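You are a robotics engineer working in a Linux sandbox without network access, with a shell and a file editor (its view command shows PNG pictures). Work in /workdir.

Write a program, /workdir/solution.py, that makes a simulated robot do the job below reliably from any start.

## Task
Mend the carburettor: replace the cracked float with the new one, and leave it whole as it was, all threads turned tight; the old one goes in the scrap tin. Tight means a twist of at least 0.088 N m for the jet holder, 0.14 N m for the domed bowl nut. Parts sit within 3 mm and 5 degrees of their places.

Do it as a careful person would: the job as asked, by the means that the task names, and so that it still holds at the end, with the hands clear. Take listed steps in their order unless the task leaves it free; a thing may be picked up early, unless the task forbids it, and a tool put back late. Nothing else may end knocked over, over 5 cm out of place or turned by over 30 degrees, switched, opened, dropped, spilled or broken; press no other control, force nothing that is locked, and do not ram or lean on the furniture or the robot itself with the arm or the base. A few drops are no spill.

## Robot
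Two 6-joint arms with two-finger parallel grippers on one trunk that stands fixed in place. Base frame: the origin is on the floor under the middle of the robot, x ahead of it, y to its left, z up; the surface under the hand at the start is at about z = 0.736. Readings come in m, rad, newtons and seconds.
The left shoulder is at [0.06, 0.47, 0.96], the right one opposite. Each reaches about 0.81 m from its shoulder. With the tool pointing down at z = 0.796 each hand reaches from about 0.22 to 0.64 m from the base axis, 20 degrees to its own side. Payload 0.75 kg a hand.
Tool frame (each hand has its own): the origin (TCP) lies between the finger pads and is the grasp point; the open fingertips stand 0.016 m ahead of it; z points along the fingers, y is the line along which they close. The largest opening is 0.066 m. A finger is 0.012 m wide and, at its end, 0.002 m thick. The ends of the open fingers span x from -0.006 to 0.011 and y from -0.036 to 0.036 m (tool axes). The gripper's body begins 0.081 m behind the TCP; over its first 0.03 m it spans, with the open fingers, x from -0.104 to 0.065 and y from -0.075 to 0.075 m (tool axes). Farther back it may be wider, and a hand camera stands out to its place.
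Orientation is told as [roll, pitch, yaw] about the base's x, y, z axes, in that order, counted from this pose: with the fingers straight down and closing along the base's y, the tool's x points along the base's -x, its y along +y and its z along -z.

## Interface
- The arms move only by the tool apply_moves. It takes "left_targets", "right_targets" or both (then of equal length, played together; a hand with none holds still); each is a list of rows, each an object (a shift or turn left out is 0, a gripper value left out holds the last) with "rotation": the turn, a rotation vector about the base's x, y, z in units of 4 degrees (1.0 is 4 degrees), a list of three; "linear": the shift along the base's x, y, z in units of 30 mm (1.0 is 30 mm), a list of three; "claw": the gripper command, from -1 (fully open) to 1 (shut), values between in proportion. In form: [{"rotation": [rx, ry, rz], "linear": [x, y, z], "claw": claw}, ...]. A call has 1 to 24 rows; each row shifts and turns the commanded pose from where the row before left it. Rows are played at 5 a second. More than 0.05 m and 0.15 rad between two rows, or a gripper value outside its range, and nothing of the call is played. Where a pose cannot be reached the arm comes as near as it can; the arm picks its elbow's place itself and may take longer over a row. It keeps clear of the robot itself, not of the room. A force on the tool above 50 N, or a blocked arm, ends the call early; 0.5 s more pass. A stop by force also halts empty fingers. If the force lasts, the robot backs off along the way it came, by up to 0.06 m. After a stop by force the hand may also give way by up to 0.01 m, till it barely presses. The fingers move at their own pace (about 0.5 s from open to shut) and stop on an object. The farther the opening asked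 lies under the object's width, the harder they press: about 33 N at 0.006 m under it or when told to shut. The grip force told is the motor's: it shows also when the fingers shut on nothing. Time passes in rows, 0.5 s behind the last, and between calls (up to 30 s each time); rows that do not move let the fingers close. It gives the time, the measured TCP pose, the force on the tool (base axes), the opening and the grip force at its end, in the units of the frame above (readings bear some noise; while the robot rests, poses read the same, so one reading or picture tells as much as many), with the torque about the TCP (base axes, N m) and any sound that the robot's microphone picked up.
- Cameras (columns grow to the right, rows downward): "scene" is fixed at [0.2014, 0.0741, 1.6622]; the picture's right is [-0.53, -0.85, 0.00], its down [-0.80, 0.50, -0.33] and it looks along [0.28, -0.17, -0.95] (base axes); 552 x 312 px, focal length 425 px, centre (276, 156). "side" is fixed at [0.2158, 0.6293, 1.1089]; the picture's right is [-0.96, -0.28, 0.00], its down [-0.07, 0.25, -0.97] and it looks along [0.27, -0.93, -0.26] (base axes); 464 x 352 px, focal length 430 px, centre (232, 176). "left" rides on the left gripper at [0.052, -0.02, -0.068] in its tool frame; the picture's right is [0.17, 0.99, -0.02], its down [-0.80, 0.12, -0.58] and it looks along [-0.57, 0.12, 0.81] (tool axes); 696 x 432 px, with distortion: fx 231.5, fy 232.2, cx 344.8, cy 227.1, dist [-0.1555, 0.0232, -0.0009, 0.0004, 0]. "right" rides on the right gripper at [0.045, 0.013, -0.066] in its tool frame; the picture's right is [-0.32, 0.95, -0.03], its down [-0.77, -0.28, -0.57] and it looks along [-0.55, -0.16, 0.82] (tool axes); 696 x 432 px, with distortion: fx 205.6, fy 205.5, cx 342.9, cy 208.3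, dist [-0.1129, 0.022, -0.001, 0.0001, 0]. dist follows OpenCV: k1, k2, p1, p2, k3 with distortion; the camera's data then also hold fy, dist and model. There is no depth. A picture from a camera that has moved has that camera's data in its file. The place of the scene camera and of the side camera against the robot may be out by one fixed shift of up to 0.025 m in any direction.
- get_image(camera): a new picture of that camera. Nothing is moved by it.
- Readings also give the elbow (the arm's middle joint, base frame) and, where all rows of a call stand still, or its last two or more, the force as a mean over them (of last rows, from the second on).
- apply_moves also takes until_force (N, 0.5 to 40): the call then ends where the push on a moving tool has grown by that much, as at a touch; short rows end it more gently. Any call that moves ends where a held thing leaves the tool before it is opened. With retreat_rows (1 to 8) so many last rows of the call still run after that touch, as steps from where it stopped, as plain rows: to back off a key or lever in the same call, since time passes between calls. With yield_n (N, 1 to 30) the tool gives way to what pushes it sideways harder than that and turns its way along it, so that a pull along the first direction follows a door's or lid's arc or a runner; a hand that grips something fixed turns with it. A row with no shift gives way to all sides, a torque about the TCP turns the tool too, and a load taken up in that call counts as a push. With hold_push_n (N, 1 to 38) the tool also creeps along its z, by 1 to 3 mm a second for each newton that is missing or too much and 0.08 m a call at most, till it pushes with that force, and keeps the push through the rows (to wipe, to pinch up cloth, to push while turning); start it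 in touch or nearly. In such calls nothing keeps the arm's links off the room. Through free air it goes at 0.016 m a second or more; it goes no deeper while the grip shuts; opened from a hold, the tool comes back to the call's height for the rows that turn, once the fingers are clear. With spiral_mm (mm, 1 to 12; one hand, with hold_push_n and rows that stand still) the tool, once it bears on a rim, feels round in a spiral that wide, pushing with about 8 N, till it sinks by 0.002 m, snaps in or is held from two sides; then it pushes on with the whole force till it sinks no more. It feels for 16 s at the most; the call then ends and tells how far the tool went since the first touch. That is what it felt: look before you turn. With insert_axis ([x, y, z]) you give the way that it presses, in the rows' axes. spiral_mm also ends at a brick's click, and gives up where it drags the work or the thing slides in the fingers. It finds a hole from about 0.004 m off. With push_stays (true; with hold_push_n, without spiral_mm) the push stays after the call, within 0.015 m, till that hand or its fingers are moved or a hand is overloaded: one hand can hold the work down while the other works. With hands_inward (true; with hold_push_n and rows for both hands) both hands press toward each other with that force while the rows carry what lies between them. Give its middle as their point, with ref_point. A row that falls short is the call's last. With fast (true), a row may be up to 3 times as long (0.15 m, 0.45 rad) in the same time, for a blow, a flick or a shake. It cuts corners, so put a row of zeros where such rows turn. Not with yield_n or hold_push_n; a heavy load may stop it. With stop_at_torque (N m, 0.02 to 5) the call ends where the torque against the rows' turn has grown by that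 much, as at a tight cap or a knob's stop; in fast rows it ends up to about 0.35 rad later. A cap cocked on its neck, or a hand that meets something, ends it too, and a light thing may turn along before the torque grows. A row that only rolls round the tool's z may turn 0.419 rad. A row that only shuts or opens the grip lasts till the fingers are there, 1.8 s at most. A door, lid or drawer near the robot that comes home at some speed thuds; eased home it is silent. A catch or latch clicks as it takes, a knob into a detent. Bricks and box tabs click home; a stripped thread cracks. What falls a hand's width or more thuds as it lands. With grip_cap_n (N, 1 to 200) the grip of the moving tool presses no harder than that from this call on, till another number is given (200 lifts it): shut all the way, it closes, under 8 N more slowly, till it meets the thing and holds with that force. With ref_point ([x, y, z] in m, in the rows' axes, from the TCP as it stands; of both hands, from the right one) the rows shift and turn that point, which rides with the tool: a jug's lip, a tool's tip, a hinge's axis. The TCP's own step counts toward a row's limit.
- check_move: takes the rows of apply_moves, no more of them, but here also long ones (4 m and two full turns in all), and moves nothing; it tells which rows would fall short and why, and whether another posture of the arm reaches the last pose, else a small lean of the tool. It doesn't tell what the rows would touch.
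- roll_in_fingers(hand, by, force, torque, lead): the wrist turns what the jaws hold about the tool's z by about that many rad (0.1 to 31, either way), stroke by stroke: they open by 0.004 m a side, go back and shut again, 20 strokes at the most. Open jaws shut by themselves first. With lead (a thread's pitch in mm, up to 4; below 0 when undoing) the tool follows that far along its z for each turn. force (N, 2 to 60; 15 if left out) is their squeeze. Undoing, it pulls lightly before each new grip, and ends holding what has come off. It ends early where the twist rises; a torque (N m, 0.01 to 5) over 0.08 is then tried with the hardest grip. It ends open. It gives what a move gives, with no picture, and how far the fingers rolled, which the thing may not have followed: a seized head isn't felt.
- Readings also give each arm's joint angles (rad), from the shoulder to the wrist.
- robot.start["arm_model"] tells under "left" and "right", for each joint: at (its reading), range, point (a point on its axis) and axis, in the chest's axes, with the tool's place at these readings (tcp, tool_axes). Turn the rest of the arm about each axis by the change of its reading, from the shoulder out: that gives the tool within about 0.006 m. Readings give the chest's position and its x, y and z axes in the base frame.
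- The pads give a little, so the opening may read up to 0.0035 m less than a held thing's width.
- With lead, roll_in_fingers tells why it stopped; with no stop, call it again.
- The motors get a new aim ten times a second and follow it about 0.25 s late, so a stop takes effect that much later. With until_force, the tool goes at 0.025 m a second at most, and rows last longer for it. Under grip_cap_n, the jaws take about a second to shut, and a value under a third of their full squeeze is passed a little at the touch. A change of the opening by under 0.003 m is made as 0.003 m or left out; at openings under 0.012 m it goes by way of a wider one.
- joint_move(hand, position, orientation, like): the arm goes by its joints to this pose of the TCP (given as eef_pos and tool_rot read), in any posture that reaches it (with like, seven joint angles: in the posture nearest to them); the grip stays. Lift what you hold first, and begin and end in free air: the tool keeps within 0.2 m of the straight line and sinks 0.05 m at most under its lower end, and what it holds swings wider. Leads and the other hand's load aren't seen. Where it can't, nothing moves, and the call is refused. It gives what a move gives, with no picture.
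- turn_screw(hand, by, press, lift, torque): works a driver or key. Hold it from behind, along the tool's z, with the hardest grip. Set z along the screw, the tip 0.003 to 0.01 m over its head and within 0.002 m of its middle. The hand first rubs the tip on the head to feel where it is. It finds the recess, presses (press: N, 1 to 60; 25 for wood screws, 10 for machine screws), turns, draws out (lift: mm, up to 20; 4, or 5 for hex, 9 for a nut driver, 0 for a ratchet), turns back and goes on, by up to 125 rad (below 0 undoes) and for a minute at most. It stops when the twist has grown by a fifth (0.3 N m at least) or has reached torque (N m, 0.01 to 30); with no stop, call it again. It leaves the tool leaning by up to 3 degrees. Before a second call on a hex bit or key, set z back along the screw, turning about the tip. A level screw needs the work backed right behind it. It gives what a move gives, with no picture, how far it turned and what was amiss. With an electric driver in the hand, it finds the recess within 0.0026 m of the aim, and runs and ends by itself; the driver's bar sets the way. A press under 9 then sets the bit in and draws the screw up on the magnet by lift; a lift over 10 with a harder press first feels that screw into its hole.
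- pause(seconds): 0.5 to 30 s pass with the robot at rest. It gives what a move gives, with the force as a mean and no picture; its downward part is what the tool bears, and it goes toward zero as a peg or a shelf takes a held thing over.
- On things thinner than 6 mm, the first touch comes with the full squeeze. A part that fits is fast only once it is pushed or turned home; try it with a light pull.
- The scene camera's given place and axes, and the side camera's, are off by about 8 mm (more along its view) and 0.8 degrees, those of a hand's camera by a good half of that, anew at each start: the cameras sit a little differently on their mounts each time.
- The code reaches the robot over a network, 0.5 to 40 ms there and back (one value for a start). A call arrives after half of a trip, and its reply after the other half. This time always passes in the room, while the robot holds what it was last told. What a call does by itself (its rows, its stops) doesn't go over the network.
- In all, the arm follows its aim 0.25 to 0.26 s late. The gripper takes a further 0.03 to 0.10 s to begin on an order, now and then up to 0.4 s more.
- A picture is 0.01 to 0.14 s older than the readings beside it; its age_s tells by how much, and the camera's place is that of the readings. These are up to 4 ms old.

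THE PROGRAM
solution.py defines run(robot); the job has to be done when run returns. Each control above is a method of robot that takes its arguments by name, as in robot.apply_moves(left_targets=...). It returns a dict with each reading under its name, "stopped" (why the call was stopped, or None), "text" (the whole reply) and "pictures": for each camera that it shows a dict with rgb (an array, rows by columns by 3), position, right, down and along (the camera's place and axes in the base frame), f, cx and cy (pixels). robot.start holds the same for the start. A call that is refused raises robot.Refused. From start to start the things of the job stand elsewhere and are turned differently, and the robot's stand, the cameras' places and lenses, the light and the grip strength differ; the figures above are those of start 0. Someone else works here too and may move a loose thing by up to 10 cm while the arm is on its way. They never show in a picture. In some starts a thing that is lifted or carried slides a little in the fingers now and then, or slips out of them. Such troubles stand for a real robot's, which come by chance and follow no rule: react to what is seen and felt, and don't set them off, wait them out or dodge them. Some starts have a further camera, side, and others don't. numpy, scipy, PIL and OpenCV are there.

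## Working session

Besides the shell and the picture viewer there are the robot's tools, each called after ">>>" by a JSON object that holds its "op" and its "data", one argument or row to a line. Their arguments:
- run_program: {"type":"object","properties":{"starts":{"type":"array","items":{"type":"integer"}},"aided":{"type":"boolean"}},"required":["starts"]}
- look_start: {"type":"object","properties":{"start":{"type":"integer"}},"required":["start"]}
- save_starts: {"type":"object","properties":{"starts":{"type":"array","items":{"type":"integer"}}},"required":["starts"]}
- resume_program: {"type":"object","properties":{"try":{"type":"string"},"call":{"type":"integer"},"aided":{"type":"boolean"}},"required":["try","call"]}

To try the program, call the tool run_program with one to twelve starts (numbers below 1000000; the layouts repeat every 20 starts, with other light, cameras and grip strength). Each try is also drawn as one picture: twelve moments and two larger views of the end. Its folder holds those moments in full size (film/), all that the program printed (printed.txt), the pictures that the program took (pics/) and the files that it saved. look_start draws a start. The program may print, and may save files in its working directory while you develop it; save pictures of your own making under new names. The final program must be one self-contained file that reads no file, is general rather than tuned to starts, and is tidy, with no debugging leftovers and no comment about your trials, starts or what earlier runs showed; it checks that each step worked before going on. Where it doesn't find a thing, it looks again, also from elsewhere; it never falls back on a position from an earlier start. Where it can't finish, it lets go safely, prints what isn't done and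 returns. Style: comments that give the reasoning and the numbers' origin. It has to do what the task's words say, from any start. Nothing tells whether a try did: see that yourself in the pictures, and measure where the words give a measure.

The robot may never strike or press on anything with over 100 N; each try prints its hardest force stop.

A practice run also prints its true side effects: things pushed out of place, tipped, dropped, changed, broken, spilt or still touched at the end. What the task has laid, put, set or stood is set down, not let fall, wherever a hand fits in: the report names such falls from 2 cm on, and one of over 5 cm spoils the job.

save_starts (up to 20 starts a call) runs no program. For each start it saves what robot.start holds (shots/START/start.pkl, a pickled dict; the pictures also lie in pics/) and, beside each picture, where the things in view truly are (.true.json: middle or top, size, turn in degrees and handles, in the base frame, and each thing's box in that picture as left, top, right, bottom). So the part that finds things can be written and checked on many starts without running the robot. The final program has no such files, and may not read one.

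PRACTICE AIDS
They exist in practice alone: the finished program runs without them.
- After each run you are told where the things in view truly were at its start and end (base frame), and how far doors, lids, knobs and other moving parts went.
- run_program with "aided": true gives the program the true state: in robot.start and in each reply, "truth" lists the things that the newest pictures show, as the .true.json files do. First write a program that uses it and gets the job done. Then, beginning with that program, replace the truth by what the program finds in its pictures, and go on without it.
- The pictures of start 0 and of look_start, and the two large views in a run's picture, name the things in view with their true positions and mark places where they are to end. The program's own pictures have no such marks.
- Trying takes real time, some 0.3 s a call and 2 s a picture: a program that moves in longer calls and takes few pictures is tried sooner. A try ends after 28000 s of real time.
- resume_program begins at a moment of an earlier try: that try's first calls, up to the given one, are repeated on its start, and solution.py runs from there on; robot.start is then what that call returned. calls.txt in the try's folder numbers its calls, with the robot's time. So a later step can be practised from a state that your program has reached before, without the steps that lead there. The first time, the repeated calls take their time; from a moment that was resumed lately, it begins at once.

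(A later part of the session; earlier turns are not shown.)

```bash
cd /workdir; grep -E "MISHAP|END|RESURVEY" runs/029_start*/notes.txt | sed 's/runs.029_start//; s/.notes.txt//' | cut -c1-150
```

```text
200: 482 MISHAP the washer slipped out of the fingers [408.63 -50.87 878.66]
200: 562 MISHAP the washer slipped out of the fingers [408.47 -50.67 880.42]
200: 637 MISHAP the washer slipped out of the fingers [409.51 -49.85 880.3 ]
200:3197 END 0
201: 478 MISHAP the washer slipped out of the fingers [434.92 -51.09 874.86]
201: 549 MISHAP the washer slipped out of the fingers [434.98 -50.97 878.85]
201: 639 MISHAP the washer slipped out of the fingers [435.32 -54.9  878.13]
201:2702 MISHAP the domed nut has been moved [ 479.62 -440.33  765.46]
201:3183 END 0
203:2117 MISHAP the bowl has been moved [392.45 489.74 800.99]
203:3028 END 0
205:2798 END 0
208:2103 MISHAP the bowl has been moved [480.18 409.66 813.22]
208:3023 END 0
209:1543 MISHAP the jet holder has been moved [ 360.31 -330.12  772.89]
209:1617 MISHAP the jet holder has been moved [ 358.93 -329.03  772.17]
209:1695 MISHAP the jet holder has been moved [ 358.32 -329.13  772.37]
209:1767 MISHAP the jet holder has been moved [ 358.49 -331.43  772.16]
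209:1843 MISHAP the jet holder has been moved [ 359.27 -329.85  773.08]
209:1916 MISHAP the jet holder has been moved [ 358.24 -329.67  773.08]
209:1989 MISHAP the jet holder has been moved [ 360.   -330.35  773.29]
209:2070 MISHAP the jet holder has been moved [ 357.12 -330.37  771.45]
209:2145 MISHAP the jet holder has been moved [ 358.27 -329.21  771.57]
209:2219 MISHAP the jet holder has been moved [ 358.95 -329.48  772.87]
209:2295 MISHAP the jet holder has been moved [ 359.81 -329.83  773.18]
209:2368 MISHAP the jet holder has been moved [ 357.93 -329.55  773.46]
209:2403 END 4
211: 515 MISHAP the washer slipped out of the fingers [392.6  -19.15 868.66]
211:1219 MISHAP the fingers did not get round the cracked float [392.27 -22.68 831.34]
211:2966 END 0
214:2405 MISHAP the bowl did not go over the stud [376.71  74.29 837.06]
214:3006 MISHAP the bowl did not go over the stud [378.14  71.57 835.64]
214:4040 END 0
216:2965 END 0
217:  69 RESURVEY the scrap tin was not found
217: 138 RESURVEY the scrap tin was not found
217: 548 MISHAP the washer slipped out of the fingers [310.2  138.2  886.41]
217:2758 END 0
218:1845 MISHAP the baffle did not go over the stud [340.08  12.77 850.19]
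218:2022 MISHAP the fingers did not get round the baffle [441.98 176.34 735.33]
218:3278 MISHAP the domed nut did not take its thread [336.09  21.79 868.79]
218:4182 END 0
```

```bash
cd /workdir && wc -l src/*.py && cat src/10_core.py src/20_arm.py
```

```text
  146 src/10_core.py
  251 src/20_arm.py
  188 src/30_calib.py
  239 src/40_vision.py
   71 src/50_parts.py
  838 src/60_job.py
 1733 total
import contextlib
import copy
import itertools

import cv2
import numpy as np
from scipy import ndimage
from scipy.linalg import block_diag
from scipy.optimize import least_squares
from scipy.sparse import coo_matrix
from scipy.sparse.csgraph import connected_components
from scipy.spatial.transform import Rotation

UP = np.array([0.0, 0.0, 1.0])
LEVEL = np.array([1.0, 1.0, 0.0])           # keeps the level part of a vector
FINGERS_DOWN = np.diag([-1.0, 1.0, -1.0])   # tool axes at roll = pitch = yaw = 0
MOVING = [0, 1, 3, 4, 5, 6]                 # the third of the seven listed joints is fixed
TIP = 0.014                                 # fingertips ahead of the TCP, as the hand cameras show them
FULL_OPENING = 0.066                        # robot's data
TABLE_ABOUT = 0.736                         # robot's data; only a first guess, the cameras measure it


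class Trouble(Exception):
    """A step that could not be done, even after its retries."""


class Mishap(Trouble):
    """Something went wrong that a fresh look and another try may put right."""


def turn(vector):
    return cv2.Rodrigues(np.asarray(vector, float))[0]


def turn_between(start, end):
    return Rotation.from_matrix(end @ start.T).as_rotvec()


def norm(vector):
    return np.linalg.norm(vector, axis=-1)


def unit(vector):
    return vector / norm(vector)[..., None]


# ---------------------------------------------------------------- geometry

class Kinematics:
    """The chain described by robot.start["arm_model"], in the base frame."""

    def __init__(self, start, side):
        model = start["arm_model"][side]
        chest, chest_axes = np.array(start["chest position"]), np.array(start["chest axes"])
        # The left arm counts its three twisting joints the other way; turned round, both arms work alike.
        self.signs = np.array([-1, 1, 1, -1, 1, -1]) if side == "left" else np.ones(6)
        self.rest = self.signs * np.array(model["at"])[MOVING]
        self.limits = np.array(model["range"])[MOVING]
        self.points = chest + np.array(model["point"])[MOVING] @ chest_axes
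        self.axes = self.signs[:, None] * unit(np.array(model["axis"])[MOVING] @ chest_axes)
        self.tcp = chest + np.array(model["tcp"]) @ chest_axes
        self.tool = Rotation.from_matrix((np.array(model["tool_axes"]) @ chest_axes).T).as_matrix()
        self.shoulder, self.origin = self.points[1], np.zeros(3)

    def move(self, shift):
        """Shift the whole chain; origin keeps where the frame of the readings then lies."""
        self.points, self.tcp, self.origin = self.points + shift, self.tcp + shift, self.origin + shift

    def chain(self, q):
        """TCP position, tool axes and Jacobian at the joint angles q."""
        R, t, axes, points = np.eye(3), np.zeros(3), [], []
        for axis, point, angle in zip(self.axes, self.points, q - self.rest):
            axes.append(R @ axis)
            points.append(R @ point + t)
            step = turn(axis * angle)
            t, R = t + R @ (point - step @ point), R @ step
        p, axes = R @ self.tcp + t, np.array(axes)
        return p, R @ self.tool, np.vstack([np.cross(axes, p - np.array(points)).T, axes.T])

    def pose(self, q):
        return self.chain(q)[:2]

    def allows(self, q):
        """Whether these angles are in range and clear of the straight wrist, where the arm would flip."""
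        return bool(np.all((q > self.limits[:, 0]) & (q < self.limits[:, 1])) and q[4] > 0.15)

    def solve(self, p, R, seed):
        """Joint angles nearest to seed for a pose, or None where it is out of reach."""
        q = np.array(seed, float)
        for _ in range(40):
            at, axes, J = self.chain(q)
            error = np.r_[p - at, turn_between(axes, R)]
            if np.abs(error).max() < 1e-6:
                return q
            step = np.linalg.solve(J.T @ J + 1e-6 * np.eye(6), J.T @ error)
            q += step * min(1.0, 0.4 / np.abs(step).max())
            q[2] = max(q[2], 0.01)          # the elbow never bends backwards
        return None

    def posture(self, p, R):
        """Joint angles for a pose with the elbow up and the wrist unflipped, or None."""
        heading = np.arctan2(*(p - self.shoulder)[1::-1])
        across = R[:, 1] @ turn(UP * heading)
        return self.solve(p, R, [heading, 0.4, 1.4, 0.0, 1.3, np.arctan2(across[0], across[1])])


class View:
    """A picture with its camera's place (C) and axes (columns of R: right, down, along)."""

    def __init__(self, picture):
        self.rgb = picture["rgb"]
        self.K = np.array([[picture["f"], 0, picture["cx"]],
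                           [0, picture.get("fy", picture["f"]), picture["cy"]], [0, 0, 1.0]])
        self.dist = np.array(picture.get("dist", np.zeros(5)), float)
        self.C = np.array(picture["position"], float)
        axes = np.array([picture["right"], picture["down"], picture["along"]])
        self.R = Rotation.from_matrix(axes.T).as_matrix()

    def project(self, points):
        """Pixels of points; those behind or far beside the lens land outside the picture."""
        local = (np.asarray(points) - self.C) @ self.R
        depth = np.maximum(local[..., 2], 1e-4)
        x, y = local[..., 0] / depth, local[..., 1] / depth
        k1, k2, p1, p2, k3 = self.dist
        # Past the angle where it stops growing, the lens polynomial would fold points back into the picture.
        trial = np.linspace(0, 9, 91)
        widest = trial[1 + trial * (3 * k1 + trial * (5 * k2 + trial * 7 * k3)) < 0.1].min(initial=9.0)
        r2 = np.minimum(x * x + y * y, widest)
        gain = 1 + r2 * (k1 + r2 * (k2 + r2 * k3))
        u = x * gain + 2 * p1 * x * y + p2 * (r2 + 2 * x * x)
        v = y * gain + p1 * (r2 + 2 * y * y) + 2 * p2 * x * y
        pixels = np.stack([u, v], -1) * np.diag(self.K)[:2] + self.K[:2, 2]
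        return np.where((r2 < widest)[..., None], pixels, -1000.0)

    def undistort(self, pixels):
        pixels = np.array(pixels, float).reshape(-1, 1, 2)
        return cv2.undistortPointsIter(pixels, self.K, self.dist, None, None, (3, 60, 1e-9))[:, 0]

    def rays(self, pixels):
        flat = self.undistort(pixels)
        return unit(np.c_[flat, np.ones(len(flat))] @ self.R.T)

    def on_level(self, pixels, z):
        rays = self.rays(pixels)
        return self.C + rays * (z - self.C[2]) / rays[:, 2:]

# ---------------------------------------------------------------- one arm

class Arm:
    """One arm, moved in joint space so that each joint's friction can be allowed for.

    q and R are the true joint angles and tool axes: the readings plus the calibrated offsets.
    p is the point that is steered: between the fingertips, or the underside of what they hold.
    """

    # How far each joint trails its aim (rad): half the hysteresis seen when it is swept to and fro.
    PLAY = np.array([0.003, 0.014, 0.006, 0.003, 0.002, 0.002])
    # The aims' lead (rad) in the middle of the play, which gravity sets: the centimetre that the tool hangs low.
    SAG = np.array([0, -0.02, -0.006, 0, 0, 0])
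    # Joint travel (rad) that counts as one unit of cost in a fine correction; the sticky shoulder is spared.
    EASE = np.array([0.02, 0.004, 0.02, 0.008, 0.012, 0.03])
    # Shift of the aims (rad) for one more newton straight down, from the arm's stiffness of about 1.5 N/mm.
    PRESS = np.array([0, 0.001, 0.0014, 0, 0, 0])

    def __init__(self, robot, side):
        self.robot, self.side = robot, side
        self.kin = Kinematics(robot.start, side)
        self.offsets, self.table = np.zeros(6), None
        self.point = np.zeros(3)
        self.take(robot.start)
        self.aim = self.motors              # what the motors are told, as joint angles
        self.slack = np.zeros(6)            # -1..1: on which side of its play each joint stands
        self.trail = []                     # each free move of the joints, and how far their aims then led
        self.sag = self.SAG.copy()
        camera = View(robot.start["pictures"][side])
        self.mount = self.R.T @ (camera.C - self.p), self.R.T @ camera.R
        self.top_ray = self.R.T @ camera.rays([(camera.K[0, 2], 0)])[0]
        self.carry(None)

    def take(self, reply):
        """Keep the readings of a reply."""
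        read = {key[len(self.side) + 1:]: value for key, value in reply.items()
                if key.startswith(self.side + "_")}
        coarse = self.kin.signs * np.array(read["joint angles"])[MOVING]
        # The pose is told to 0.1 mm, finer than the joint angles are.
        axes = Rotation.from_euler("xyz", read["tool_rot"]).as_matrix() @ FINGERS_DOWN
        fine = self.kin.solve(self.kin.origin + read["eef_pos"], axes, coarse)
        self.motors = coarse if fine is None else fine
        self.q = self.motors + self.offsets
        self.tcp, self.R = self.kin.pose(self.q)
        self.p = self.tcp + self.R @ self.point
        self.width, self.squeeze = read["gripper_width"], read["grip_force"]
        self.force, self.moment = np.array(read["contact_force"]), np.array(read["moment"])
        self.reply = reply
        DEV.took(self)  #dev
        return reply

    def shift_frame(self, shift):
        self.kin.move(shift)
        self.take(self.reply)

    def carry(self, part):
        """From now on steer this part, which the fingers have centred between them (None: the fingertips)."""
        self.load, self.held_width = part, self.width
        self.point = UP * TIP if part is None else self.R.T @ (part.place - self.tcp) * [1, 0, 1]
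        self.p = self.tcp + self.R @ self.point

    def look(self, with_load=False):
        """A picture with the calibrated camera's pose; the fingers are masked, and unless asked for, their load."""
        view = View(self.robot.get_image(camera=self.side)["pictures"][self.side])
        view.motors = self.motors
        view.C, view.R = self.tcp + self.R @ self.mount[0], self.R @ self.mount[1]
        solids = [self.tcp + corners @ self.R.T for corners in finger_solids(self.width)]
        if self.load and not with_load:
            solids.append(self.p + circles([(self.load.radius + 0.002, h) for h in (0, self.load.height)]))
        view.hidden = cover(view, solids)
        DEV.view(view, self)  #dev
        return view

    def stand_back(self, R, drop, margin):
        """The shift of the hand that brings into view what lies drop below it, and margin all round."""
        lens, ray, back = R @ (self.mount[0] - self.point), R @ self.top_ray, unit(R[:, 0] * LEVEL)
        nearest = lens - ray * (lens[2] + drop) / ray[2]
        return back * max(margin - nearest @ back, 0)

    def attitude(self, place, spin=0.0, lean=0.0):
        """Tool axes over a place. At spin 0 the fingers close across the arm and lean points them outward;
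        they always close along a level line, so a part keeps level under any spin."""
        heading = np.arctan2(*(place - self.kin.shoulder)[1::-1])
        return turn(UP * (heading + spin)) @ turn([0, -lean, 0]) @ FINGERS_DOWN

    def upright(self):
        return turn(np.cross(self.R[:, 2], -UP)) @ self.R

    def posture(self, p, R):
        return self.kin.posture(p - R @ self.point, R)

    def within_reach(self, p, R, bend):
        """The point, drawn in toward the shoulder till the elbow keeps that bend (rad)."""
        for _ in range(150):
            q = self.posture(p, R)
            if q is not None and q[2] > bend:
                break
            p = p - 0.002 * unit((p - self.kin.shoulder) * LEVEL)
        return p

    def play(self, steps, opening=None, rest=1, **options):
        """Play rows for each step of the joints' aims, then rest rows, and check that the load is still held."""
        if not all(self.kin.allows(self.aim + sum(steps[:n + 1])) for n in range(len(steps))):
            raise Trouble("the %s arm would leave its joints' range" % self.side)
        rows, start, (p, R) = [], self.motors, self.kin.pose(self.aim)
        for step in steps:
            self.aim = self.aim + step
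            self.slack = np.clip(self.slack + step / self.PLAY, -1, 1)
            p_next, R_next = self.kin.pose(self.aim)
            shift, rotation = p_next - p, turn_between(R, R_next)
            parts = int(max(norm(shift) / 0.048, norm(rotation) / (0.3 if "fast" in options else 0.145))) + 1
            rows += [{"linear": (shift / parts / 0.03).tolist(),
                      "rotation": (np.degrees(rotation) / parts / 4).tolist()} for _ in range(parts)]
            p, R = p_next, R_next
        rows += [{"linear": [0, 0, 0]} for _ in range(rest)]
        if opening is not None:
            rows[0]["claw"] = float(np.clip(1 - 2 * opening / FULL_OPENING, -1, 1))
        for first in range(0, len(rows), 24):
            targets = {self.side + "_targets": rows[first:first + 24]}
            if self.take(self.robot.apply_moves(**targets, **options))["stopped"]:
                break
        stopped = self.reply["stopped"] or np.abs(self.aim - self.motors).max() > 0.3
        if stopped:                         # the sum of the rows no longer tells the aim
            DEV.note("STOP", stopped)  #dev
            self.aim, self.slack = self.motors + self.sag, np.zeros(6)
            self.refresh()
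        elif abs(self.force[2]) < 4.5:
            self.trail.append((self.motors - start, self.aim - self.motors))
        if self.load and self.width < self.held_width - 0.003:      # more than a hexagon's corners make
            part, part.place = self.load, self.p.copy()
            self.carry(None)
            raise Mishap("the %s slipped out of the fingers" % part.name)
        if stopped:
            raise Mishap("the %s arm was stopped on its way" % self.side)

    def jump(self, aim):
        """Go by the joints. The order is absolute, so it also ends any drift in the sum of the rows."""
        p, R = self.kin.pose(aim)
        angles = Rotation.from_matrix(R @ FINGERS_DOWN).as_euler("xyz")
        like = np.insert(self.kin.signs * aim, 2, 0)
        self.take(self.robot.joint_move(hand=self.side, position=(p - self.kin.origin).tolist(),
                                        orientation=angles.tolist(), like=like.tolist()))
        self.aim, self.slack = aim, np.clip(self.slack + (aim - self.aim) / self.PLAY, -1, 1)

    def refresh(self):
        """Make sure of the aim, and learn from the moves so far where each joint's mid-play lies."""
        with contextlib.suppress(self.robot.Refused):
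            self.jump(self.aim)
        for joint, (moves, leads) in enumerate(np.transpose(self.trail)):
            sides = leads[moves > 0.001], leads[moves < -0.001]
            if min(map(len, sides)) >= 3:
                self.sag[joint] = np.mean([np.median(side) for side in sides])

    def glide(self, p, R, pace=0.02, **options):
        """Go in a straight line, pace metres a row; the wrist rolls the way that stays in its range."""
        goal = self.posture(p, R)
        if goal is None:
            raise Trouble("the %s arm cannot reach %s" % (self.side, np.round(p, 3)))
        roll = goal[5] - self.q[5]
        shift, swing = p - self.p, turn_between(self.R, R @ turn(-roll * UP))
        count = int(max(norm(shift) / pace, (norm(swing) + abs(roll)) / 0.135)) + 1
        steps, q, slack = [], self.q, self.slack
        for part in np.arange(1, count + 1) / count:
            axes = turn(part * swing) @ self.R @ turn(part * roll * UP)
            last, q = q, self.kin.solve(self.p + part * shift - axes @ self.point, axes, q)
            if q is None:
                raise Trouble("the %s arm has no straight way to %s" % (self.side, np.round(p, 3)))
            # A joint that reverses gets its play taken up as it sets off.
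            before, slack = slack, np.clip(slack + (q - last) / (0.6 * self.PLAY), -1, 1)
            steps.append(q - last + self.PLAY * (slack - before))
        self.play(steps, **options)

    def roll(self, angle, **options):
        """Turn the last joint alone; seen from above, a positive angle is clockwise and tightens."""
        pieces = int(abs(angle) / 2) + 1
        self.play(pieces * [np.r_[np.zeros(5), angle / pieces]], **options)

    def nudge(self, shift, R):
        """One small correction that puts position before orientation (0.2 mm weighs as 0.25 degrees)."""
        J = self.kin.chain(self.q)[2]
        lead = J[:3] @ ((self.aim - self.motors - self.sag) * [1, 0, 1, 1, 1, 1]) * LEVEL
        if norm(lead) > 0.008:              # something holds the tool: about 3 N sideways is enough
            shift = shift - unit(lead) * max(shift @ unit(lead), 0)
        weight = np.repeat([1 / 0.0002, 1 / 0.0044], 3)
        J[:3] += np.cross(J[3:].T, self.p - self.tcp).T
        J, wish = J * weight[:, None], np.r_[shift, 0.4 * turn_between(self.R, R)] * weight
        self.play([np.linalg.solve(J.T @ J + np.diag(self.EASE ** -2), J.T @ wish)])

    def settle(self, p, R, within=0.0006, height=0.0015):
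        """Correct by halves (whole corrections overshoot) until that near, sideways and in height."""
        for _ in range(25):
            error = p - self.p
            if (norm(error[:2]) < within and abs(error[2]) < max(height, within)
                    and norm(turn_between(self.R, R)) < max(0.012, 8 * within)):
                return True
            self.nudge(0.5 * error, R)
        return False

    def steady(self, **options):
        """Rest with the shoulder's and elbow's aims near mid-play, where the motors' jitter cannot shift them."""
        self.play([(self.motors + self.sag - self.aim) * [0, 0.7, 0.5, 0, 0, 0]], rest=2, **options)

    def creep(self, p, R, step=0.002, limit=3.5):
        """Go up or down to p in small corrected steps. False if more than limit newtons resist."""
        way, dragging, resisted = np.sign(p[2] - self.p[2]), [2.0], 0
        # First wind the shoulder's aim through its play, or the elbow would swing the hand sideways.
        start, wind = self.q[1], self.PLAY[1] * (1 + way * self.slack[1])
        for _ in range(6 if wind > 0.002 else 0):
            self.play([np.eye(6)[1] * -way * wind])
            wind = 0.004
            if abs(self.q[1] - start) > 0.0008 or -way * self.force[2] > 5:
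                break
        for _ in range(int(2 * abs(p[2] - self.p[2]) / step) + 40):
            error, before = p - self.p, self.p[2]
            if way * error[2] < 0.0005:
                return True
            stride = min(step * np.clip(1.6 - norm(error[:2]) / 0.0012, 0.4, 1), max(0.7 * abs(error[2]), 0.0008))
            self.nudge(0.5 * error * LEVEL + way * stride * UP, R)
            push = -way * self.force[2]
            if way * (self.p[2] - before) > 0.0008:
                dragging.append(min(push, 5.0))                 # what friction alone makes the force read
            excess = push - np.median(dragging)
            resisted = resisted + 1 if excess > limit else 0
            if resisted >= 2 or excess > 2.5 * limit:
                break
        return False

    def bear(self, force):
        """Take all strain off what the tool rests on or grips, then press straight down with about that force."""
        self.play([self.motors + self.sag + self.PRESS * force - self.aim])
        self.slack, start = np.zeros(6), self.p[2]
        for _ in range(6):
            missing = force - self.force[2]
            if abs(missing) < 2 or abs(self.p[2] - start) > 0.0008:
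                break
            self.play([self.PRESS * np.clip(missing, -6, 6)])

    def twist(self):
        """The torque against a tightening turn, as the mean of three readings."""
        readings = []
        for _ in range(3):
            self.play([])
            readings.append(self.moment[2])
        return np.mean(readings)

    def grip(self, force):
        self.play([], opening=0, rest=4, grip_cap_n=force)

    def release(self, opening):
        self.carry(None)
        self.play([], opening=opening, rest=2)
```

```bash
cd /workdir && cat src/60_job.py | head -520
```

```text
# ---------------------------------------------------------------- the job

# Fingertip poses for the survey of the right arm (mirrored for the left), all over 4 cm above the tallest part:
# x, y, z, yaw, and the tilts away from the shoulder and across. Varied tilts and yaws bring out the offsets.
SURVEY = [(.36, -.50, .95, -.4, .1, -.1), (.36, -.42, .95, .3, 0, 0), (.42, -.34, .97, .5, .25, 0),
          (.28, -.30, .94, 0, 0, .2), (.36, -.25, .94, -.9, 0, 0), (.42, -.20, .95, .2, 0, -.2),
          (.34, -.18, .94, 1.4, 0, 0), (.34, -.16, .95, 2.4, 0, 0), (.30, -.14, .99, .8, -.2, 0),
          (.40, -.08, .96, 0, .3, 0), (.28, -.04, .95, -.6, 0, 0), (.33, 0, .96, .5, .3, .15),
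          (.30, .06, .97, -.1, .45, -.15)]
SIXTH = np.pi / 3           # a hexagon's period
PITCH = 0.001               # of both threads
ROLL_END = 2.93             # the last joint's range is 3.05 rad either way
SIDE_LIMIT = 0.5            # a wall may stand by the bench: the hands go out little farther than the shoulders
TRUNK_FRONT = 0.135         # nearer than this x, the robot holds its hands off its own frame
HARD_GRIP = 33              # N, all that the gripper has
PAD_MIDDLE = 0.002          # the pads lie this far along the tool's x; at their edge, a round part is squeezed out
MOST_LEAN = np.radians(46)  # leaning farther, the gripper's body would meet the table before the fingers do


class Job:
    def __init__(self, robot):
        self.arms = [Arm(robot, "right"), Arm(robot, "left")]
        self.working, self.last_round = None, None

    # ------------------------------------------------------------ getting to know the scene

    def stand_by(self, arm):
        place = arm.kin.shoulder * LEVEL + [0.24, 0, 0.99]
        arm.jump(arm.posture(place, arm.attitude(place)) - arm.offsets)

    def scan(self, arm, shift):
        mirror, views = 1 if arm.side == "right" else -1, []
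        back = norm(arm.stand_back(FINGERS_DOWN, 0.2, 0.07))
        # A narrow lens leaves gaps, so it takes a second row of pictures on its way home, from farther back.
        for (x, y, z, yaw, lean, sway), back in [(pose, 0) for pose in SURVEY] + [
                (pose, back) for pose in SURVEY[::-1] if back > 0.04]:
            place = (np.array([x, y, z]) + shift) * [1, mirror, 1]
            outward = unit((place - arm.kin.shoulder) * LEVEL)
            R = turn(lean * np.cross(outward, UP) + sway * mirror * outward) @ turn(UP * yaw * mirror) @ FINGERS_DOWN
            arm.glide(place - back * outward, R, pace=0.03, rest=4)
            views.append(arm.look())
        self.stand_by(arm)
        return views

    def survey(self):
        """Calibrate both arms and find all things; if anything is missed, look again from other places."""
        DEV.mark("survey")  #dev
        for shift in ((0, 0, 0), (0.02, 0, 0.02), (-0.03, 0.02, 0.01)):
            self.withdraw()
            try:
                views = {arm: self.scan(arm, shift) for arm in self.arms}
                self.find_body(views)
                self.find_things(views)
                return self.feel_heights(self.main)
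            except Trouble as trouble:
                missed = trouble
                DEV.note("RESURVEY", trouble)  #dev
        raise missed

    def find_body(self, views):
        washers = {}
        for arm in self.arms:
            calibrate(arm, views[arm])
            score, washers[arm] = find_carburettor(views[arm], arm.table)
            DEV.note(arm.side, "carb", float(score), washers[arm] * 1e3, arm.table, arm.offsets * 1e3)  #dev
            if score < 0.3:
                raise Trouble("the carburettor was not found")
        self.main = main = min(self.arms, key=lambda arm: norm((washers[arm] - arm.kin.shoulder) * LEVEL))
        self.table = main.table
        for arm in self.arms:       # each arm's own picture of the room is off by some mm: use the main arm's
            shift = np.r_[(washers[main] - washers[arm])[:2], main.table - arm.table]
            arm.shift_frame(shift)
            for view in views[arm]:
                view.C = view.C + shift
        middle, close = washers[main], None
        for _ in range(3):
            self.mm, self.foot = (middle[2] - self.table) / WASHER_MIDDLE, np.r_[middle[:2], self.table]
            close = close or self.walk_round(main)
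            middle, share = fit(close, scaled(WASHER_EDGE, self.mm), middle, [0.005, 0.005, 0.01, 0.0005], reach=0.005)
        DEV.note("main", main.side, "foot", self.foot * 1e3, "scale", self.mm * 1e3, "share", share)  #dev
        if share < 0.5 or not 0.00085 < self.mm < 0.00115:
            raise Trouble("the carburettor's washer was not recognised")

    def size_parts(self):
        self.parts = {name: Part(name, self.mm, **sizes) for name, sizes in PARTS.items()}
        for part in self.parts.values():
            part.place = self.seat(part)
        return self.parts["new float"]

    def find_things(self, views):
        score, self.tin, _ = max((find_tin(seen, self.foot, 0.35, TIN_SIZE * self.mm) for seen in views.values()),
                                 key=lambda found: found[0])
        DEV.note("tin", float(score), self.tin * 1e3)  #dev
        if score < 0.4:
            raise Trouble("the scrap tin was not found")
        new, middle = self.size_parts(), np.array([0.38, self.foot[1], self.table + BOARD_SIZE[2] * self.mm])
        places, scores, seen = max(((*search(seen[::2], new.rims, middle, 0.4, 0.003), seen) for seen in views.values()),
                                   key=lambda found: found[1].max())
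        new.place, new.on = places[scores.argmax()], "table"
        DEV.note("float", scores.max(), scores[norm(places - new.place) > 0.02].max(), new.place * 1e3)  #dev
        if scores.max() < 0.65:
            raise Trouble("the new float was not found")
        self.board = Plan(seen, middle[2]).board(new.place, BOARD_SIZE * self.mm)
        spots, rooms = zip(*(Plan(seen, self.table).room() for seen in views.values()))
        self.lay_out(spots[0], np.max(rooms, axis=0))

    def lay_out(self, spots, room):
        """Map where a part might stand, by each spot's distance from the nearest edge or pin, and the leaflet's height."""
        centre, yaw, size = self.board
        beyond = outside(spots, *self.board)
        # A pin stands up to 4 cm in from each corner of the board.
        from_pins = norm((np.abs((spots - centre) @ turn(UP * yaw)) - size / 2) * LEVEL) - 0.04
        self.room = np.where(beyond < 0, np.minimum(-beyond, from_pins), np.minimum(beyond, room))
        self.spots = spots + (beyond < 0)[..., None] * UP * size[2]
        # What is not wood behind the other things is the leaflet; it rises 14 mm for each 10 from its front edge.
        paper = (room == 0) & (spots[..., 0] > self.foot[0] + 0.12) & (beyond > 0.02) & (norm(spots - self.tin) > 0.1)
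        self.leaflet = np.minimum(0.014 * np.maximum.accumulate(paper).cumsum(0), 0.22)

    def touch(self, arm, place):
        """The height at which the shut fingertips meet something near a place."""
        R = arm.attitude(place)
        self.travel(arm, arm.within_reach(place + 0.02 * UP, R, 0.25), R)
        arm.grip(15)
        if arm.creep(place - 0.014 * UP, R, step=0.0015) or arm.p[2] > place[2] + 0.007:
            raise Trouble("the fingers do not feel things at the height where the camera saw them")
        felt = arm.p.copy()
        DEV.st(arm, place, "touch")  #dev
        arm.bear(0)
        arm.creep(felt + 0.012 * UP, R, step=0.004, limit=8)
        return felt[2]

    def feel_heights(self, arm):
        """Touch the nut and the table. The pictures leave heights unsure by some millimetres, and the
        slanted hand camera turns each of those into half a millimetre sideways."""
        seen, new_place = self.table + WASHER_MIDDLE * self.mm, self.parts["new float"].place
        top = self.touch(arm, self.foot + UP * NUT_TOP * self.mm)
        spot = self.parking_spot(arm, self.parts["jet holder"], 0.0)
        shift = (self.touch(arm, spot) - spot[2]) * UP
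        self.foot, self.tin, self.spots = self.foot + shift, self.tin + shift, self.spots + shift
        self.table = self.foot[2]
        self.mm = (top - self.table) / NUT_TOP
        new = self.size_parts()
        new.place, new.on = new_place + shift, "table"
        # What the camera still gets wrong at the washer is its own place along the fingers.
        arm.mount = arm.mount[0] + UP * (seen - self.table - WASHER_MIDDLE * self.mm), arm.mount[1]
        DEV.note("scale", self.mm * 1e3, "camera z", (seen - self.table - WASHER_MIDDLE * self.mm) * 1e3)  #dev
        for other in self.arms:
            other.shift_frame(shift * (other is not arm))

    # ------------------------------------------------------------ looking closely

    def seat(self, part):
        return self.foot + UP * part.seat

    def walk_round(self, arm, lean=0.0):
        """Three pictures of the carburettor from different sides, so that one-sided errors cancel."""
        above, views = self.foot + UP * (NUT_TOP * self.mm + 0.02), []
        if self.last_round and self.last_round[-1].motors is arm.motors and not lean:
            views, self.last_round = self.last_round, None          # the hand has not moved since
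            return views
        for spin in (0.5, -0.5, 0.0) if lean else (2.1, -2.1, 0.0):
            R = arm.attitude(self.foot, spin, lean)
            self.travel(arm, arm.within_reach(above + arm.stand_back(R, 0.09, 0.035), R, 0.25), R, FULL_OPENING)
            views.append(arm.look())
        return views

    def landmark(self):
        """The rims by which the body is known in its present state."""
        nut = self.parts["domed nut"]
        if self.parts["bowl"].on != "stud":
            return scaled(GASKET, self.mm)
        if nut.on == "stud":
            return [(rings + [0, nut.place[2] - self.table], *rest) for rings, *rest in nut.rims]
        return scaled([(STUD_RINGS, "not red" if self.parts["washer"].on == "stud" else "brass", FAR)], self.mm)

    def body_in(self, views, radius):
        """The body's foot in these views, or None if it is not within radius of where it stood."""
        places, scores = max((search(views, self.landmark(), self.foot + UP * z, radius) for z in (0, 0.003, -0.003)),
                             key=lambda found: found[1].max())
        foot, share = fit(views, self.landmark(), places[scores.argmax()], [0.003, 0.003, 0.003, 0.0002], 0.002)
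        DEV.note("body", (foot - self.foot) * 1e3, scores.max(), share)  #dev
        return foot if scores.max() > 0.55 else None

    def locate_body(self, arm, lean=0.0):
        """The body stands loose and may have shifted. Only the main arm's view counts; the other's is laid onto it."""
        for _ in range(3):
            views = self.walk_round(arm, lean)
            foot = next((at for radius in (0.02, 0.12) for at in [self.body_in(views, radius)] if at is not None), None)
            if foot is not None:
                moved = foot - self.foot
                if arm is self.main or norm(moved) > 0.025:
                    self.foot = self.foot + moved * LEVEL
                else:
                    arm.shift_frame(-moved)
                if norm(moved) < 0.008:
                    return
        raise Trouble("the carburettor is no longer where it stood")

    def inspect(self, arm, part):
        """Score and place of a part on the stud: as low as it can go by itself, or (less likely) perched higher up."""
        self.last_round = views = self.walk_round(arm)
        low = self.seat(part) + UP * np.clip(part.place[2] - self.seat(part)[2], 0, part.turns * PITCH)
        doubt = 0.3 if part.home else 0.15
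        score, rise = max((search(views, part.rims[:1], low + UP * rise, 0.02)[1].max() - doubt * (rise > 0), rise)
                          for rise in [0, *np.arange(0.006, self.table + STUD_TOP * self.mm + 0.003 - low[2], 0.003)])
        DEV.note("inspect", rise, score)  #dev
        part.home = part.home and score > part.proof and not rise
        return score, low + UP * rise

    def body(self):
        """Upright cylinders (foot, radius, height) round the carburettor's base, flanges and bowl."""
        return [(self.foot, 0.072, 0.025), (self.foot, 0.06, 0.09), (self.foot, 0.03, 0.155)]

    def things(self, but):
        loose = [(p.place, p.radius, p.height) for p in self.parts.values() if p.on == "table" and p is not but]
        return self.body() + [(self.tin, 0.066, 0.025)] + loose

    def vantages(self, arm, place, R):
        """Pictures from high over a place, then from six spots round it."""
        for offset in [np.zeros(3), *circles([(0.11, 0)], 6)]:
            spot = place + offset + arm.stand_back(R, 0.18, 0.07)
            spot[:2] = np.clip(spot[:2], (0.25, -SIDE_LIMIT), (0.52, SIDE_LIMIT))       # between trunk and leaflet
            self.travel(arm, self.overhead(arm, spot, R), R, None if arm.load else FULL_OPENING)
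            yield arm.look(), offset

    def levels(self):
        return self.table, self.table + BOARD_SIZE[2] * self.mm

    def hide_body(self, view, share):
        """A copy of a view with that share of the carburettor's width masked: it has brass and steel of its own."""
        view = copy.copy(view)
        view.hidden = view.hidden | cover(view, [at + circles([(share * r, 0), (share * r, h)]) for at, r, h in self.body()])
        return view

    def doubts(self, part, places):
        """What to take off the scores of places at the wrong height for the board, or where another part lies."""
        wrong = (outside(places, *self.board) < part.radius / 2) != (places[:, 2] > self.table + 0.004)
        return 0.1 * wrong + sum(norm((places - other.place) * LEVEL) < other.radius + 0.005
                                 for other in self.parts.values() if other is not part and other.on != "stud")

    def sight(self, view, part, centre, radius, levels):
        """Score and place of a part that stands upright at one of these heights."""
        found, views = [], [self.hide_body(view, 1.0 if radius > 0.1 else 0.7)]
        for level in levels:
            places, scores = search(views, part.rims, np.r_[centre[:2], level], radius)
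            scores -= self.doubts(part, places)
            found.append((scores.max(), places[scores.argmax()]))
        score, place = max(found, key=lambda option: option[0])
        place = fit(views, part.rims, place, [0.003, 0.003, 1e-5, 0.0004])[0] if score > 0.3 else place
        DEV.note("seen", (place - part.place) * 1e3, *[float(f[0]) for f in found])  #dev
        return score, place

    def sight_again(self, arm, part, least):
        score, place = self.sight(arm.look(), part, part.place, 0.015, [part.place[2]])
        if score < least:
            raise Mishap("the %s has been moved" % part.name)
        part.place = place

    def sight_fallen(self, views, part, centre, radius):
        """Score, place and axis of a part that may lie on any face, searched in tiles of 3 cm."""
< truncated lines 262-269 >
...ean([[outline(view, image, solid, places).reshape(grid.shape[:2])
                             for view, image in zip(views, images)] for solid in part.solids(axis)], axis=0)
            # The views may disagree on the place by 2 mm, which must not count against the shape.
            scores = (0.85 * ndimage.maximum_filter(fits, (1, 9, 9)) + 0.15 * fits).mean(0).ravel()
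            scores += 0.04 * (axis[2] > 0) - self.doubts(part, places)
            found.append((scores.max(), places[scores.argmax()], axis))
        DEV.note("fallen", *max(found, key=lambda f: f[0]), "upright", max(f[0] for f in found if f[2][2] > 0), "else", max([0] + [f[0] for f in found if f[2] @ max(found, key=lambda f: f[0])[2] < 0.7]))  #dev
        return max(found, key=lambda option: option[0])

    def examine(self, arm, part, near):
        """Look at a place from three sides, as closely as there is room for, and note how the part lies there."""
        views = []
        for spin in (2.0, -2.0, 0.0):
            R = arm.attitude(near, spin)
            for height in np.linspace(2 * part.radius + 0.015, 0.18, 7):
                place = arm.within_reach(near + UP * height + arm.stand_back(R, height, 0.02), R, 0.45)
                if self.clearance(arm, part, place - UP * part.hold, R, FULL_OPENING) > 0.012:
                    self.travel(arm, place, R, FULL_OPENING)
                    views.append(arm.look())
                    break
        score, place, axis = self.sight_fallen(views, part, near, 0) if views else (0, None, None)
        if score > 0.45:
            part.place, part.axis, part.on = place, axis, "table"
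        return score > 0.45

    def look_for(self, arm, part, lean, upset=False):
        """Find a loose part 10 cm round its last place (farther from the later vantages); gives the view or None."""
        for view, offset in self.vantages(arm, part.place, arm.attitude(part.place, 0.0, lean)):
            for radius in (0.015, 0.13):
                score, place = self.sight(view, part, part.place + offset * (radius > 0.1), radius, self.levels())
                if score > (0.7 if radius > 0.1 else 0.62):
                    part.place, part.axis, part.on = place, UP, "table"
                    if upset and part.falls:        # from afar, a fallen part can pass for an upright one
                        self.examine(arm, part, place)
                    return view
            score, place, _ = self.sight_fallen([view], part, part.place + offset, 0.12)
            if score > 0.55 and self.examine(arm, part, place):
                return view
        return None

    def look_in_hand(self, arm, part):
        """A part may have slid along the pads as they shut or on the way: steer by where it is now."""
        view = arm.look(with_load=True)
        places, scores = search([view], part.held, arm.p, 0.006, 0.0006)
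        scores[np.abs((places - arm.p) @ arm.R[:, 1]) > 0.0015] = 0
        if scores.max() > 0.5:
            part.place = fit([view], part.held, places[scores.argmax()], [0.002, 0.002, 1e-5, 0.0002], 0.0012)[0]
            DEV.note("in hand", (part.place - arm.p) @ arm.R * 1e3, scores.max(), arm.point * 1e3)  #dev
            arm.carry(part)

    def lies_in_tin(self, view, part):
        view.hidden = view.hidden | cover(view, [part.place + circles([(part.radius, 0), (part.radius, part.height)])])
        score, tin, yaw = find_tin([view], np.r_[part.place[:2], self.table], 0.13, TIN_SIZE * self.mm)
        DEV.note("in tin", float(score), (tin - part.place) * 1e3)  #dev
        return score > 0.25 and outside(part.place, tin, yaw, TIN_SIZE * self.mm) < -part.radius / 2

    def track_down(self, arm, part, lean, upset):
        """See where a part has got to. A doubtful match on the stud counts only if the table shows none."""
        at_stud = norm((part.place - self.foot) * LEVEL) < 0.03
        score, place = self.inspect(self.main, part) if at_stud else (0, None)
        view = None if part.home or score > 0.72 else self.look_for(arm, part, lean, upset)
        if view and part.name == "cracked float" and self.lies_in_tin(view, part):
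            part.on = "tin"
        elif not view and score > 0.55:
            part.place, part.on = place, "stud"
        elif not view:
            raise Trouble("the %s cannot be found" % part.name)

    def locate_tin(self, arm, part, lean):
        for _ in range(3):
            for view, _ in self.vantages(arm, self.tin, self.stance(arm, part, self.tin, lean)[1]):
                score, tin, _ = find_tin([view], self.tin, 0.13, TIN_SIZE * self.mm)
                DEV.note("tin", float(score), (tin - self.tin) * 1e3)  #dev
                if score > 0.35:
                    break
            else:
                raise Trouble("the scrap tin cannot be found")
            moved, self.tin = norm(tin - self.tin), tin
            if moved < 0.012:
                return

    # ------------------------------------------------------------ moving about

    def withdraw(self):
        """Lift the working hand clear and put both arms to their own sides."""
        if self.working:
            self.working.glide(self.overhead(self.working, self.working.p, self.working.R), self.working.R)
        for arm in [self.working] if self.working else self.arms:
            self.stand_by(arm)
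        self.working = None

    def travel(self, arm, place, R, opening=None):
        """Go to a pose by way of a level that is above everything, and come to rest there."""
        if self.working not in (None, arm):
            self.withdraw()
        self.working = arm
        low = min(place[2], arm.p[2]) < self.table + STUD_TOP * self.mm
        if norm((place - arm.p) * LEVEL) > 0.012 or (low and norm(turn_between(arm.R, R)) > 0.1):
            for waypoint, axes in ((arm.p, arm.R), (place, R)):
                waypoint = self.overhead(arm, waypoint, axes)
                arm.glide(waypoint, axes)
                arm.settle(waypoint, axes, 0.006)
            arm.refresh()
        arm.glide(place, R, pace=0.012)
        arm.settle(place, R, 0.002, 0.004)
        arm.steady(opening=opening)

    def overhead(self, arm, place, R):
        return arm.within_reach(np.r_[place[:2], self.table + NUT_TOP * self.mm + 0.03], R, 0.4)

    def clearance(self, arm, part, place, R, opening):
        """Least gap between what stands about and the open hand, wrist and forearm, round a part at a place."""
        hand = [corner for corners in finger_solids(opening) for corner in corners]
        hand += itertools.product(np.linspace(-0.104, 0.065, 9), np.linspace(-0.075, 0.075, 8), (-0.081, -0.12, -0.16))
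        hand = place + UP * part.hold + (np.array(hand) - UP * TIP) @ R.T
        wrist = place - 0.22 * R[:, 2] + circles([(0.04, -0.03)], 8)
        hand = np.vstack([hand] + [wrist + share * (arm.kin.shoulder - wrist) for share in (0, 0.15, 0.3)])
        paper = ndimage.map_coordinates(self.leaflet, (hand - self.spots[0, 0]).T[:2] / 0.01, order=0, mode="nearest")
        gaps = [np.maximum(norm((hand - at) * LEVEL) - radius, hand[:, 2] - at[2] - height)
                for at, radius, height in self.things(part) if norm((place - at) * LEVEL) > 0.02]
        gaps += [np.where(paper > 0, (hand[:, 2] - self.table - paper) / 2, 1.0),
                 SIDE_LIMIT + 0.13 - np.abs(hand[:, 1]), hand[:, 0] - TRUNK_FRONT]
        return np.min(gaps)

    def strain(self, arm, part, place, R):
        """What speaks against these tool axes, at a place and high over it: a straight elbow or wrist, a near miss."""
        low, high = postures = [arm.kin.posture(np.r_[place[:2], z] - R[:, 2] * TIP, R)
                                for z in (place[2], self.table + STUD_TOP * self.mm + 0.012 + part.hold)]
        if not all(q is not None and arm.kin.allows(q) and q[2] > 0.25 and q[4] > 0.28 for q in postures):
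            return np.inf
        gap = self.clearance(arm, part, place, R, part.opening)
        return 2 * max(0.75 - high[2], 0) + 2 * max(0.45 - low[4], 0) + 30 * max(0.015 - gap, 0) + 300 * max(-gap, 0)

    def stance(self, arm, part, place, lean):
        """The cost and the tool axes of the best way for this arm to hold a part at a place with this lean.
        Scrap may go into the tin a little tilted: at 0.24 rad the float's edge dips by 5 mm."""
        tilts = (0, 0.12, -0.12, 0.24, -0.24) if norm((place - self.tin) * LEVEL) < 0.001 else (0,)
        ways = [(lean + tilt + 1.5 * abs(tilt) + 0.1 * abs(spin), arm.attitude(place, spin, lean + tilt))
                for tilt in tilts for spin in (0, 0.3, -0.3, 0.6, -0.6, 1, -1, 1.5, -1.5, 2, -2, 2.6, -2.6)
                if lean + tilt == 0 or (lean + tilt > 0 and abs(spin) <= 0.6)]
        return min(((cost + self.strain(arm, part, place, R), R) for cost, R in ways), key=lambda way: way[0])

    def slant(self, arm, part, place, headings, inner, outer):
        """The cost and the tool axes that lean a direction in the tool (inner) nearest to one in the room (outer)."""
        ways = [turn(UP * heading) @ turn([0, lean, 0]) @ FINGERS_DOWN
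                for lean in np.linspace(-MOST_LEAN, MOST_LEAN, 7) for heading in headings]
        return min(((np.arccos(0.9999 * outer @ R @ inner) + 0.3 * self.strain(arm, part, place, R), R) for R in ways),
                   key=lambda way: way[0])

    def route(self, part, places):
        """The arm and lean that best serve all these places. Small parts are left to the main arm, held upright."""
        leans = np.radians(np.arange(0, 41, 5)) if not part.small else [0.0]
        arms = self.arms if "float" in part.name else [self.main]
        cost, arm, lean = min(((sum(self.stance(arm, part, place, lean)[0] for place in places), arm, lean)
                               for arm in arms for lean in leans), key=lambda way: way[0] + 0.1 * (way[1] is not self.main))
        DEV.note("route", arm.side, lean, cost)  #dev
        if cost == np.inf:
            raise Trouble("the %s is out of reach" % part.name)
        return arm, lean

    def free_spots(self, arm, part):
        """Spots with room for a part. First come those at easy reach (0.42 m from the shoulder), near the
        carburettor but clear of trunk and leaflet; the fixed table is liked better than the loose board."""
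        need = max(part.radius, part.opening / 2) + 0.022
        free = (self.room > need) & (np.abs(self.spots[..., 1]) < SIDE_LIMIT)
        for at, radius, height in self.things(part):
            free &= norm((self.spots - at) * LEVEL) > need + radius + min(max(height, part.height), 0.04)
        spots = self.spots[free]
        cost = (np.abs(norm((spots - arm.kin.shoulder) * LEVEL) - 0.42) + 0.3 * norm(spots - self.foot)
                + 3 * np.maximum(0.19 - norm(spots - self.foot), 0) + 0.06 * (spots[:, 2] > self.table + 0.004)
                + np.maximum(0.06 - self.room[free], 0)
                + 2 * np.maximum(spots[:, 0] - self.foot[0] - 0.1, 0) + 2 * np.maximum(0.3 - spots[:, 0], 0))
        if not len(spots):
            raise Trouble("there is no free place for the %s" % part.name)
        return spots[np.argsort(cost)][:300]

    def parking_spot(self, arm, part, lean):
        for spot in self.free_spots(arm, part):
            if self.stance(arm, part, spot, lean)[0] < lean + 0.3:
                return spot
        raise Trouble("no free place for the %s is within reach" % part.name)

    # ------------------------------------------------------------ taking and setting down

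    def grip_point(self, part, R, height):
        """Where the fingertips go to hold a part at that height; nuts stay near the axis that they turn on."""
        back = PAD_MIDDLE / 3 if part.turns else PAD_MIDDLE
        # A leaning fingertip's lowest corner hangs lower, by its 8 mm half width times the lean.
        return part.place - back * unit(R[:, 0] * LEVEL) + UP * (height + 0.008 * norm(R[:2, 2]))

    def touch_down(self, arm, part, R):
        """Lower the open fingers till they rest beside the part, which tells how high it lies."""
        goal = self.grip_point(part, R, part.rest)
        arm.creep(goal - 0.014 * UP, R, step=0.0015)
        arm.bear(1 if part.hold else 3)
        DEV.st(arm, goal, "touched")  #dev
        if abs(arm.p[2] - goal[2]) > (0.012 if part.on == "table" else 0.006):
            raise Mishap("the fingers did not get round the %s" % part.name)
        part.place = part.place + UP * (arm.p[2] - goal[2])

    def rest_round(self, arm, part, R):
        """Bring the fingertips to rest on both sides of a part that is too thin to take from a hover."""
        arm.release(part.width + 0.009)
        for _ in range(5):
            self.touch_down(arm, part, R)
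            if part.on == "table":
                self.sight_again(arm, part, 0.35)
            goal = self.grip_point(part, R, 0)
            miss = (goal - arm.p) @ R
            DEV.note("miss", miss * 1e3)  #dev
            if -0.002 < miss[0] < 0.003 and abs(miss[1]) < 0.002:
                return True
            arm.creep(goal + 0.003 * UP, R, limit=8)
            arm.settle(np.r_[goal[:2], arm.p[2]], R)
        return False

    def hover_round(self, arm, part, R):
        """Bring the fingertips to both sides of a part, at its holding height."""
        arm.release(part.opening)
        if part.on == "table":
            self.touch_down(arm, part, R)
            free = arm.creep(self.grip_point(part, R, part.hold), R, limit=8)
            self.sight_again(arm, part, 0.35)       # the touch may have dragged the part or the board along
        else:
            free = arm.creep(self.grip_point(part, R, part.hold), R)
        goal = self.grip_point(part, R, part.hold)
        if free:
            arm.settle(np.r_[goal[:2], max(goal[2], arm.p[2] - 0.001)], R)
            arm.steady()
        else:
            arm.bear(0)
        DEV.st(arm, goal, "pre-grip")  #dev
        return arm.p[2] < goal[2] + 0.003 and norm((arm.p - goal) * LEVEL) < 0.0025

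    def grasp(self, arm, part, R):
        """Close on a part from just above it."""
        if not (self.hover_round if part.hold else self.rest_round)(arm, part, R):
            raise Mishap("the fingers did not get round the %s" % part.name)
        arm.grip(part.squeeze)
        DEV.st(arm, part.place, "gripped")  #dev
        if not -0.004 < arm.width - part.width < 0.003:     # the pads give up to 3.5 mm
            raise Mishap("the fingers missed the %s" % part.name)
        arm.carry(part)
        DEV.snap(arm)  #dev

    def rise(self, arm, part):
        """Open, and go straight up till the fingers are clear of the part and the stud."""
        top = max(arm.p[2], part.place[2] + part.height)
        if norm((arm.p - self.foot) * LEVEL) < 0.03:
            top = max(top, self.table + STUD_TOP * self.mm)
        line, R = arm.tcp + arm.R[:, 2] * TIP, arm.R
        arm.release(max(part.opening, arm.width + 0.008))
```

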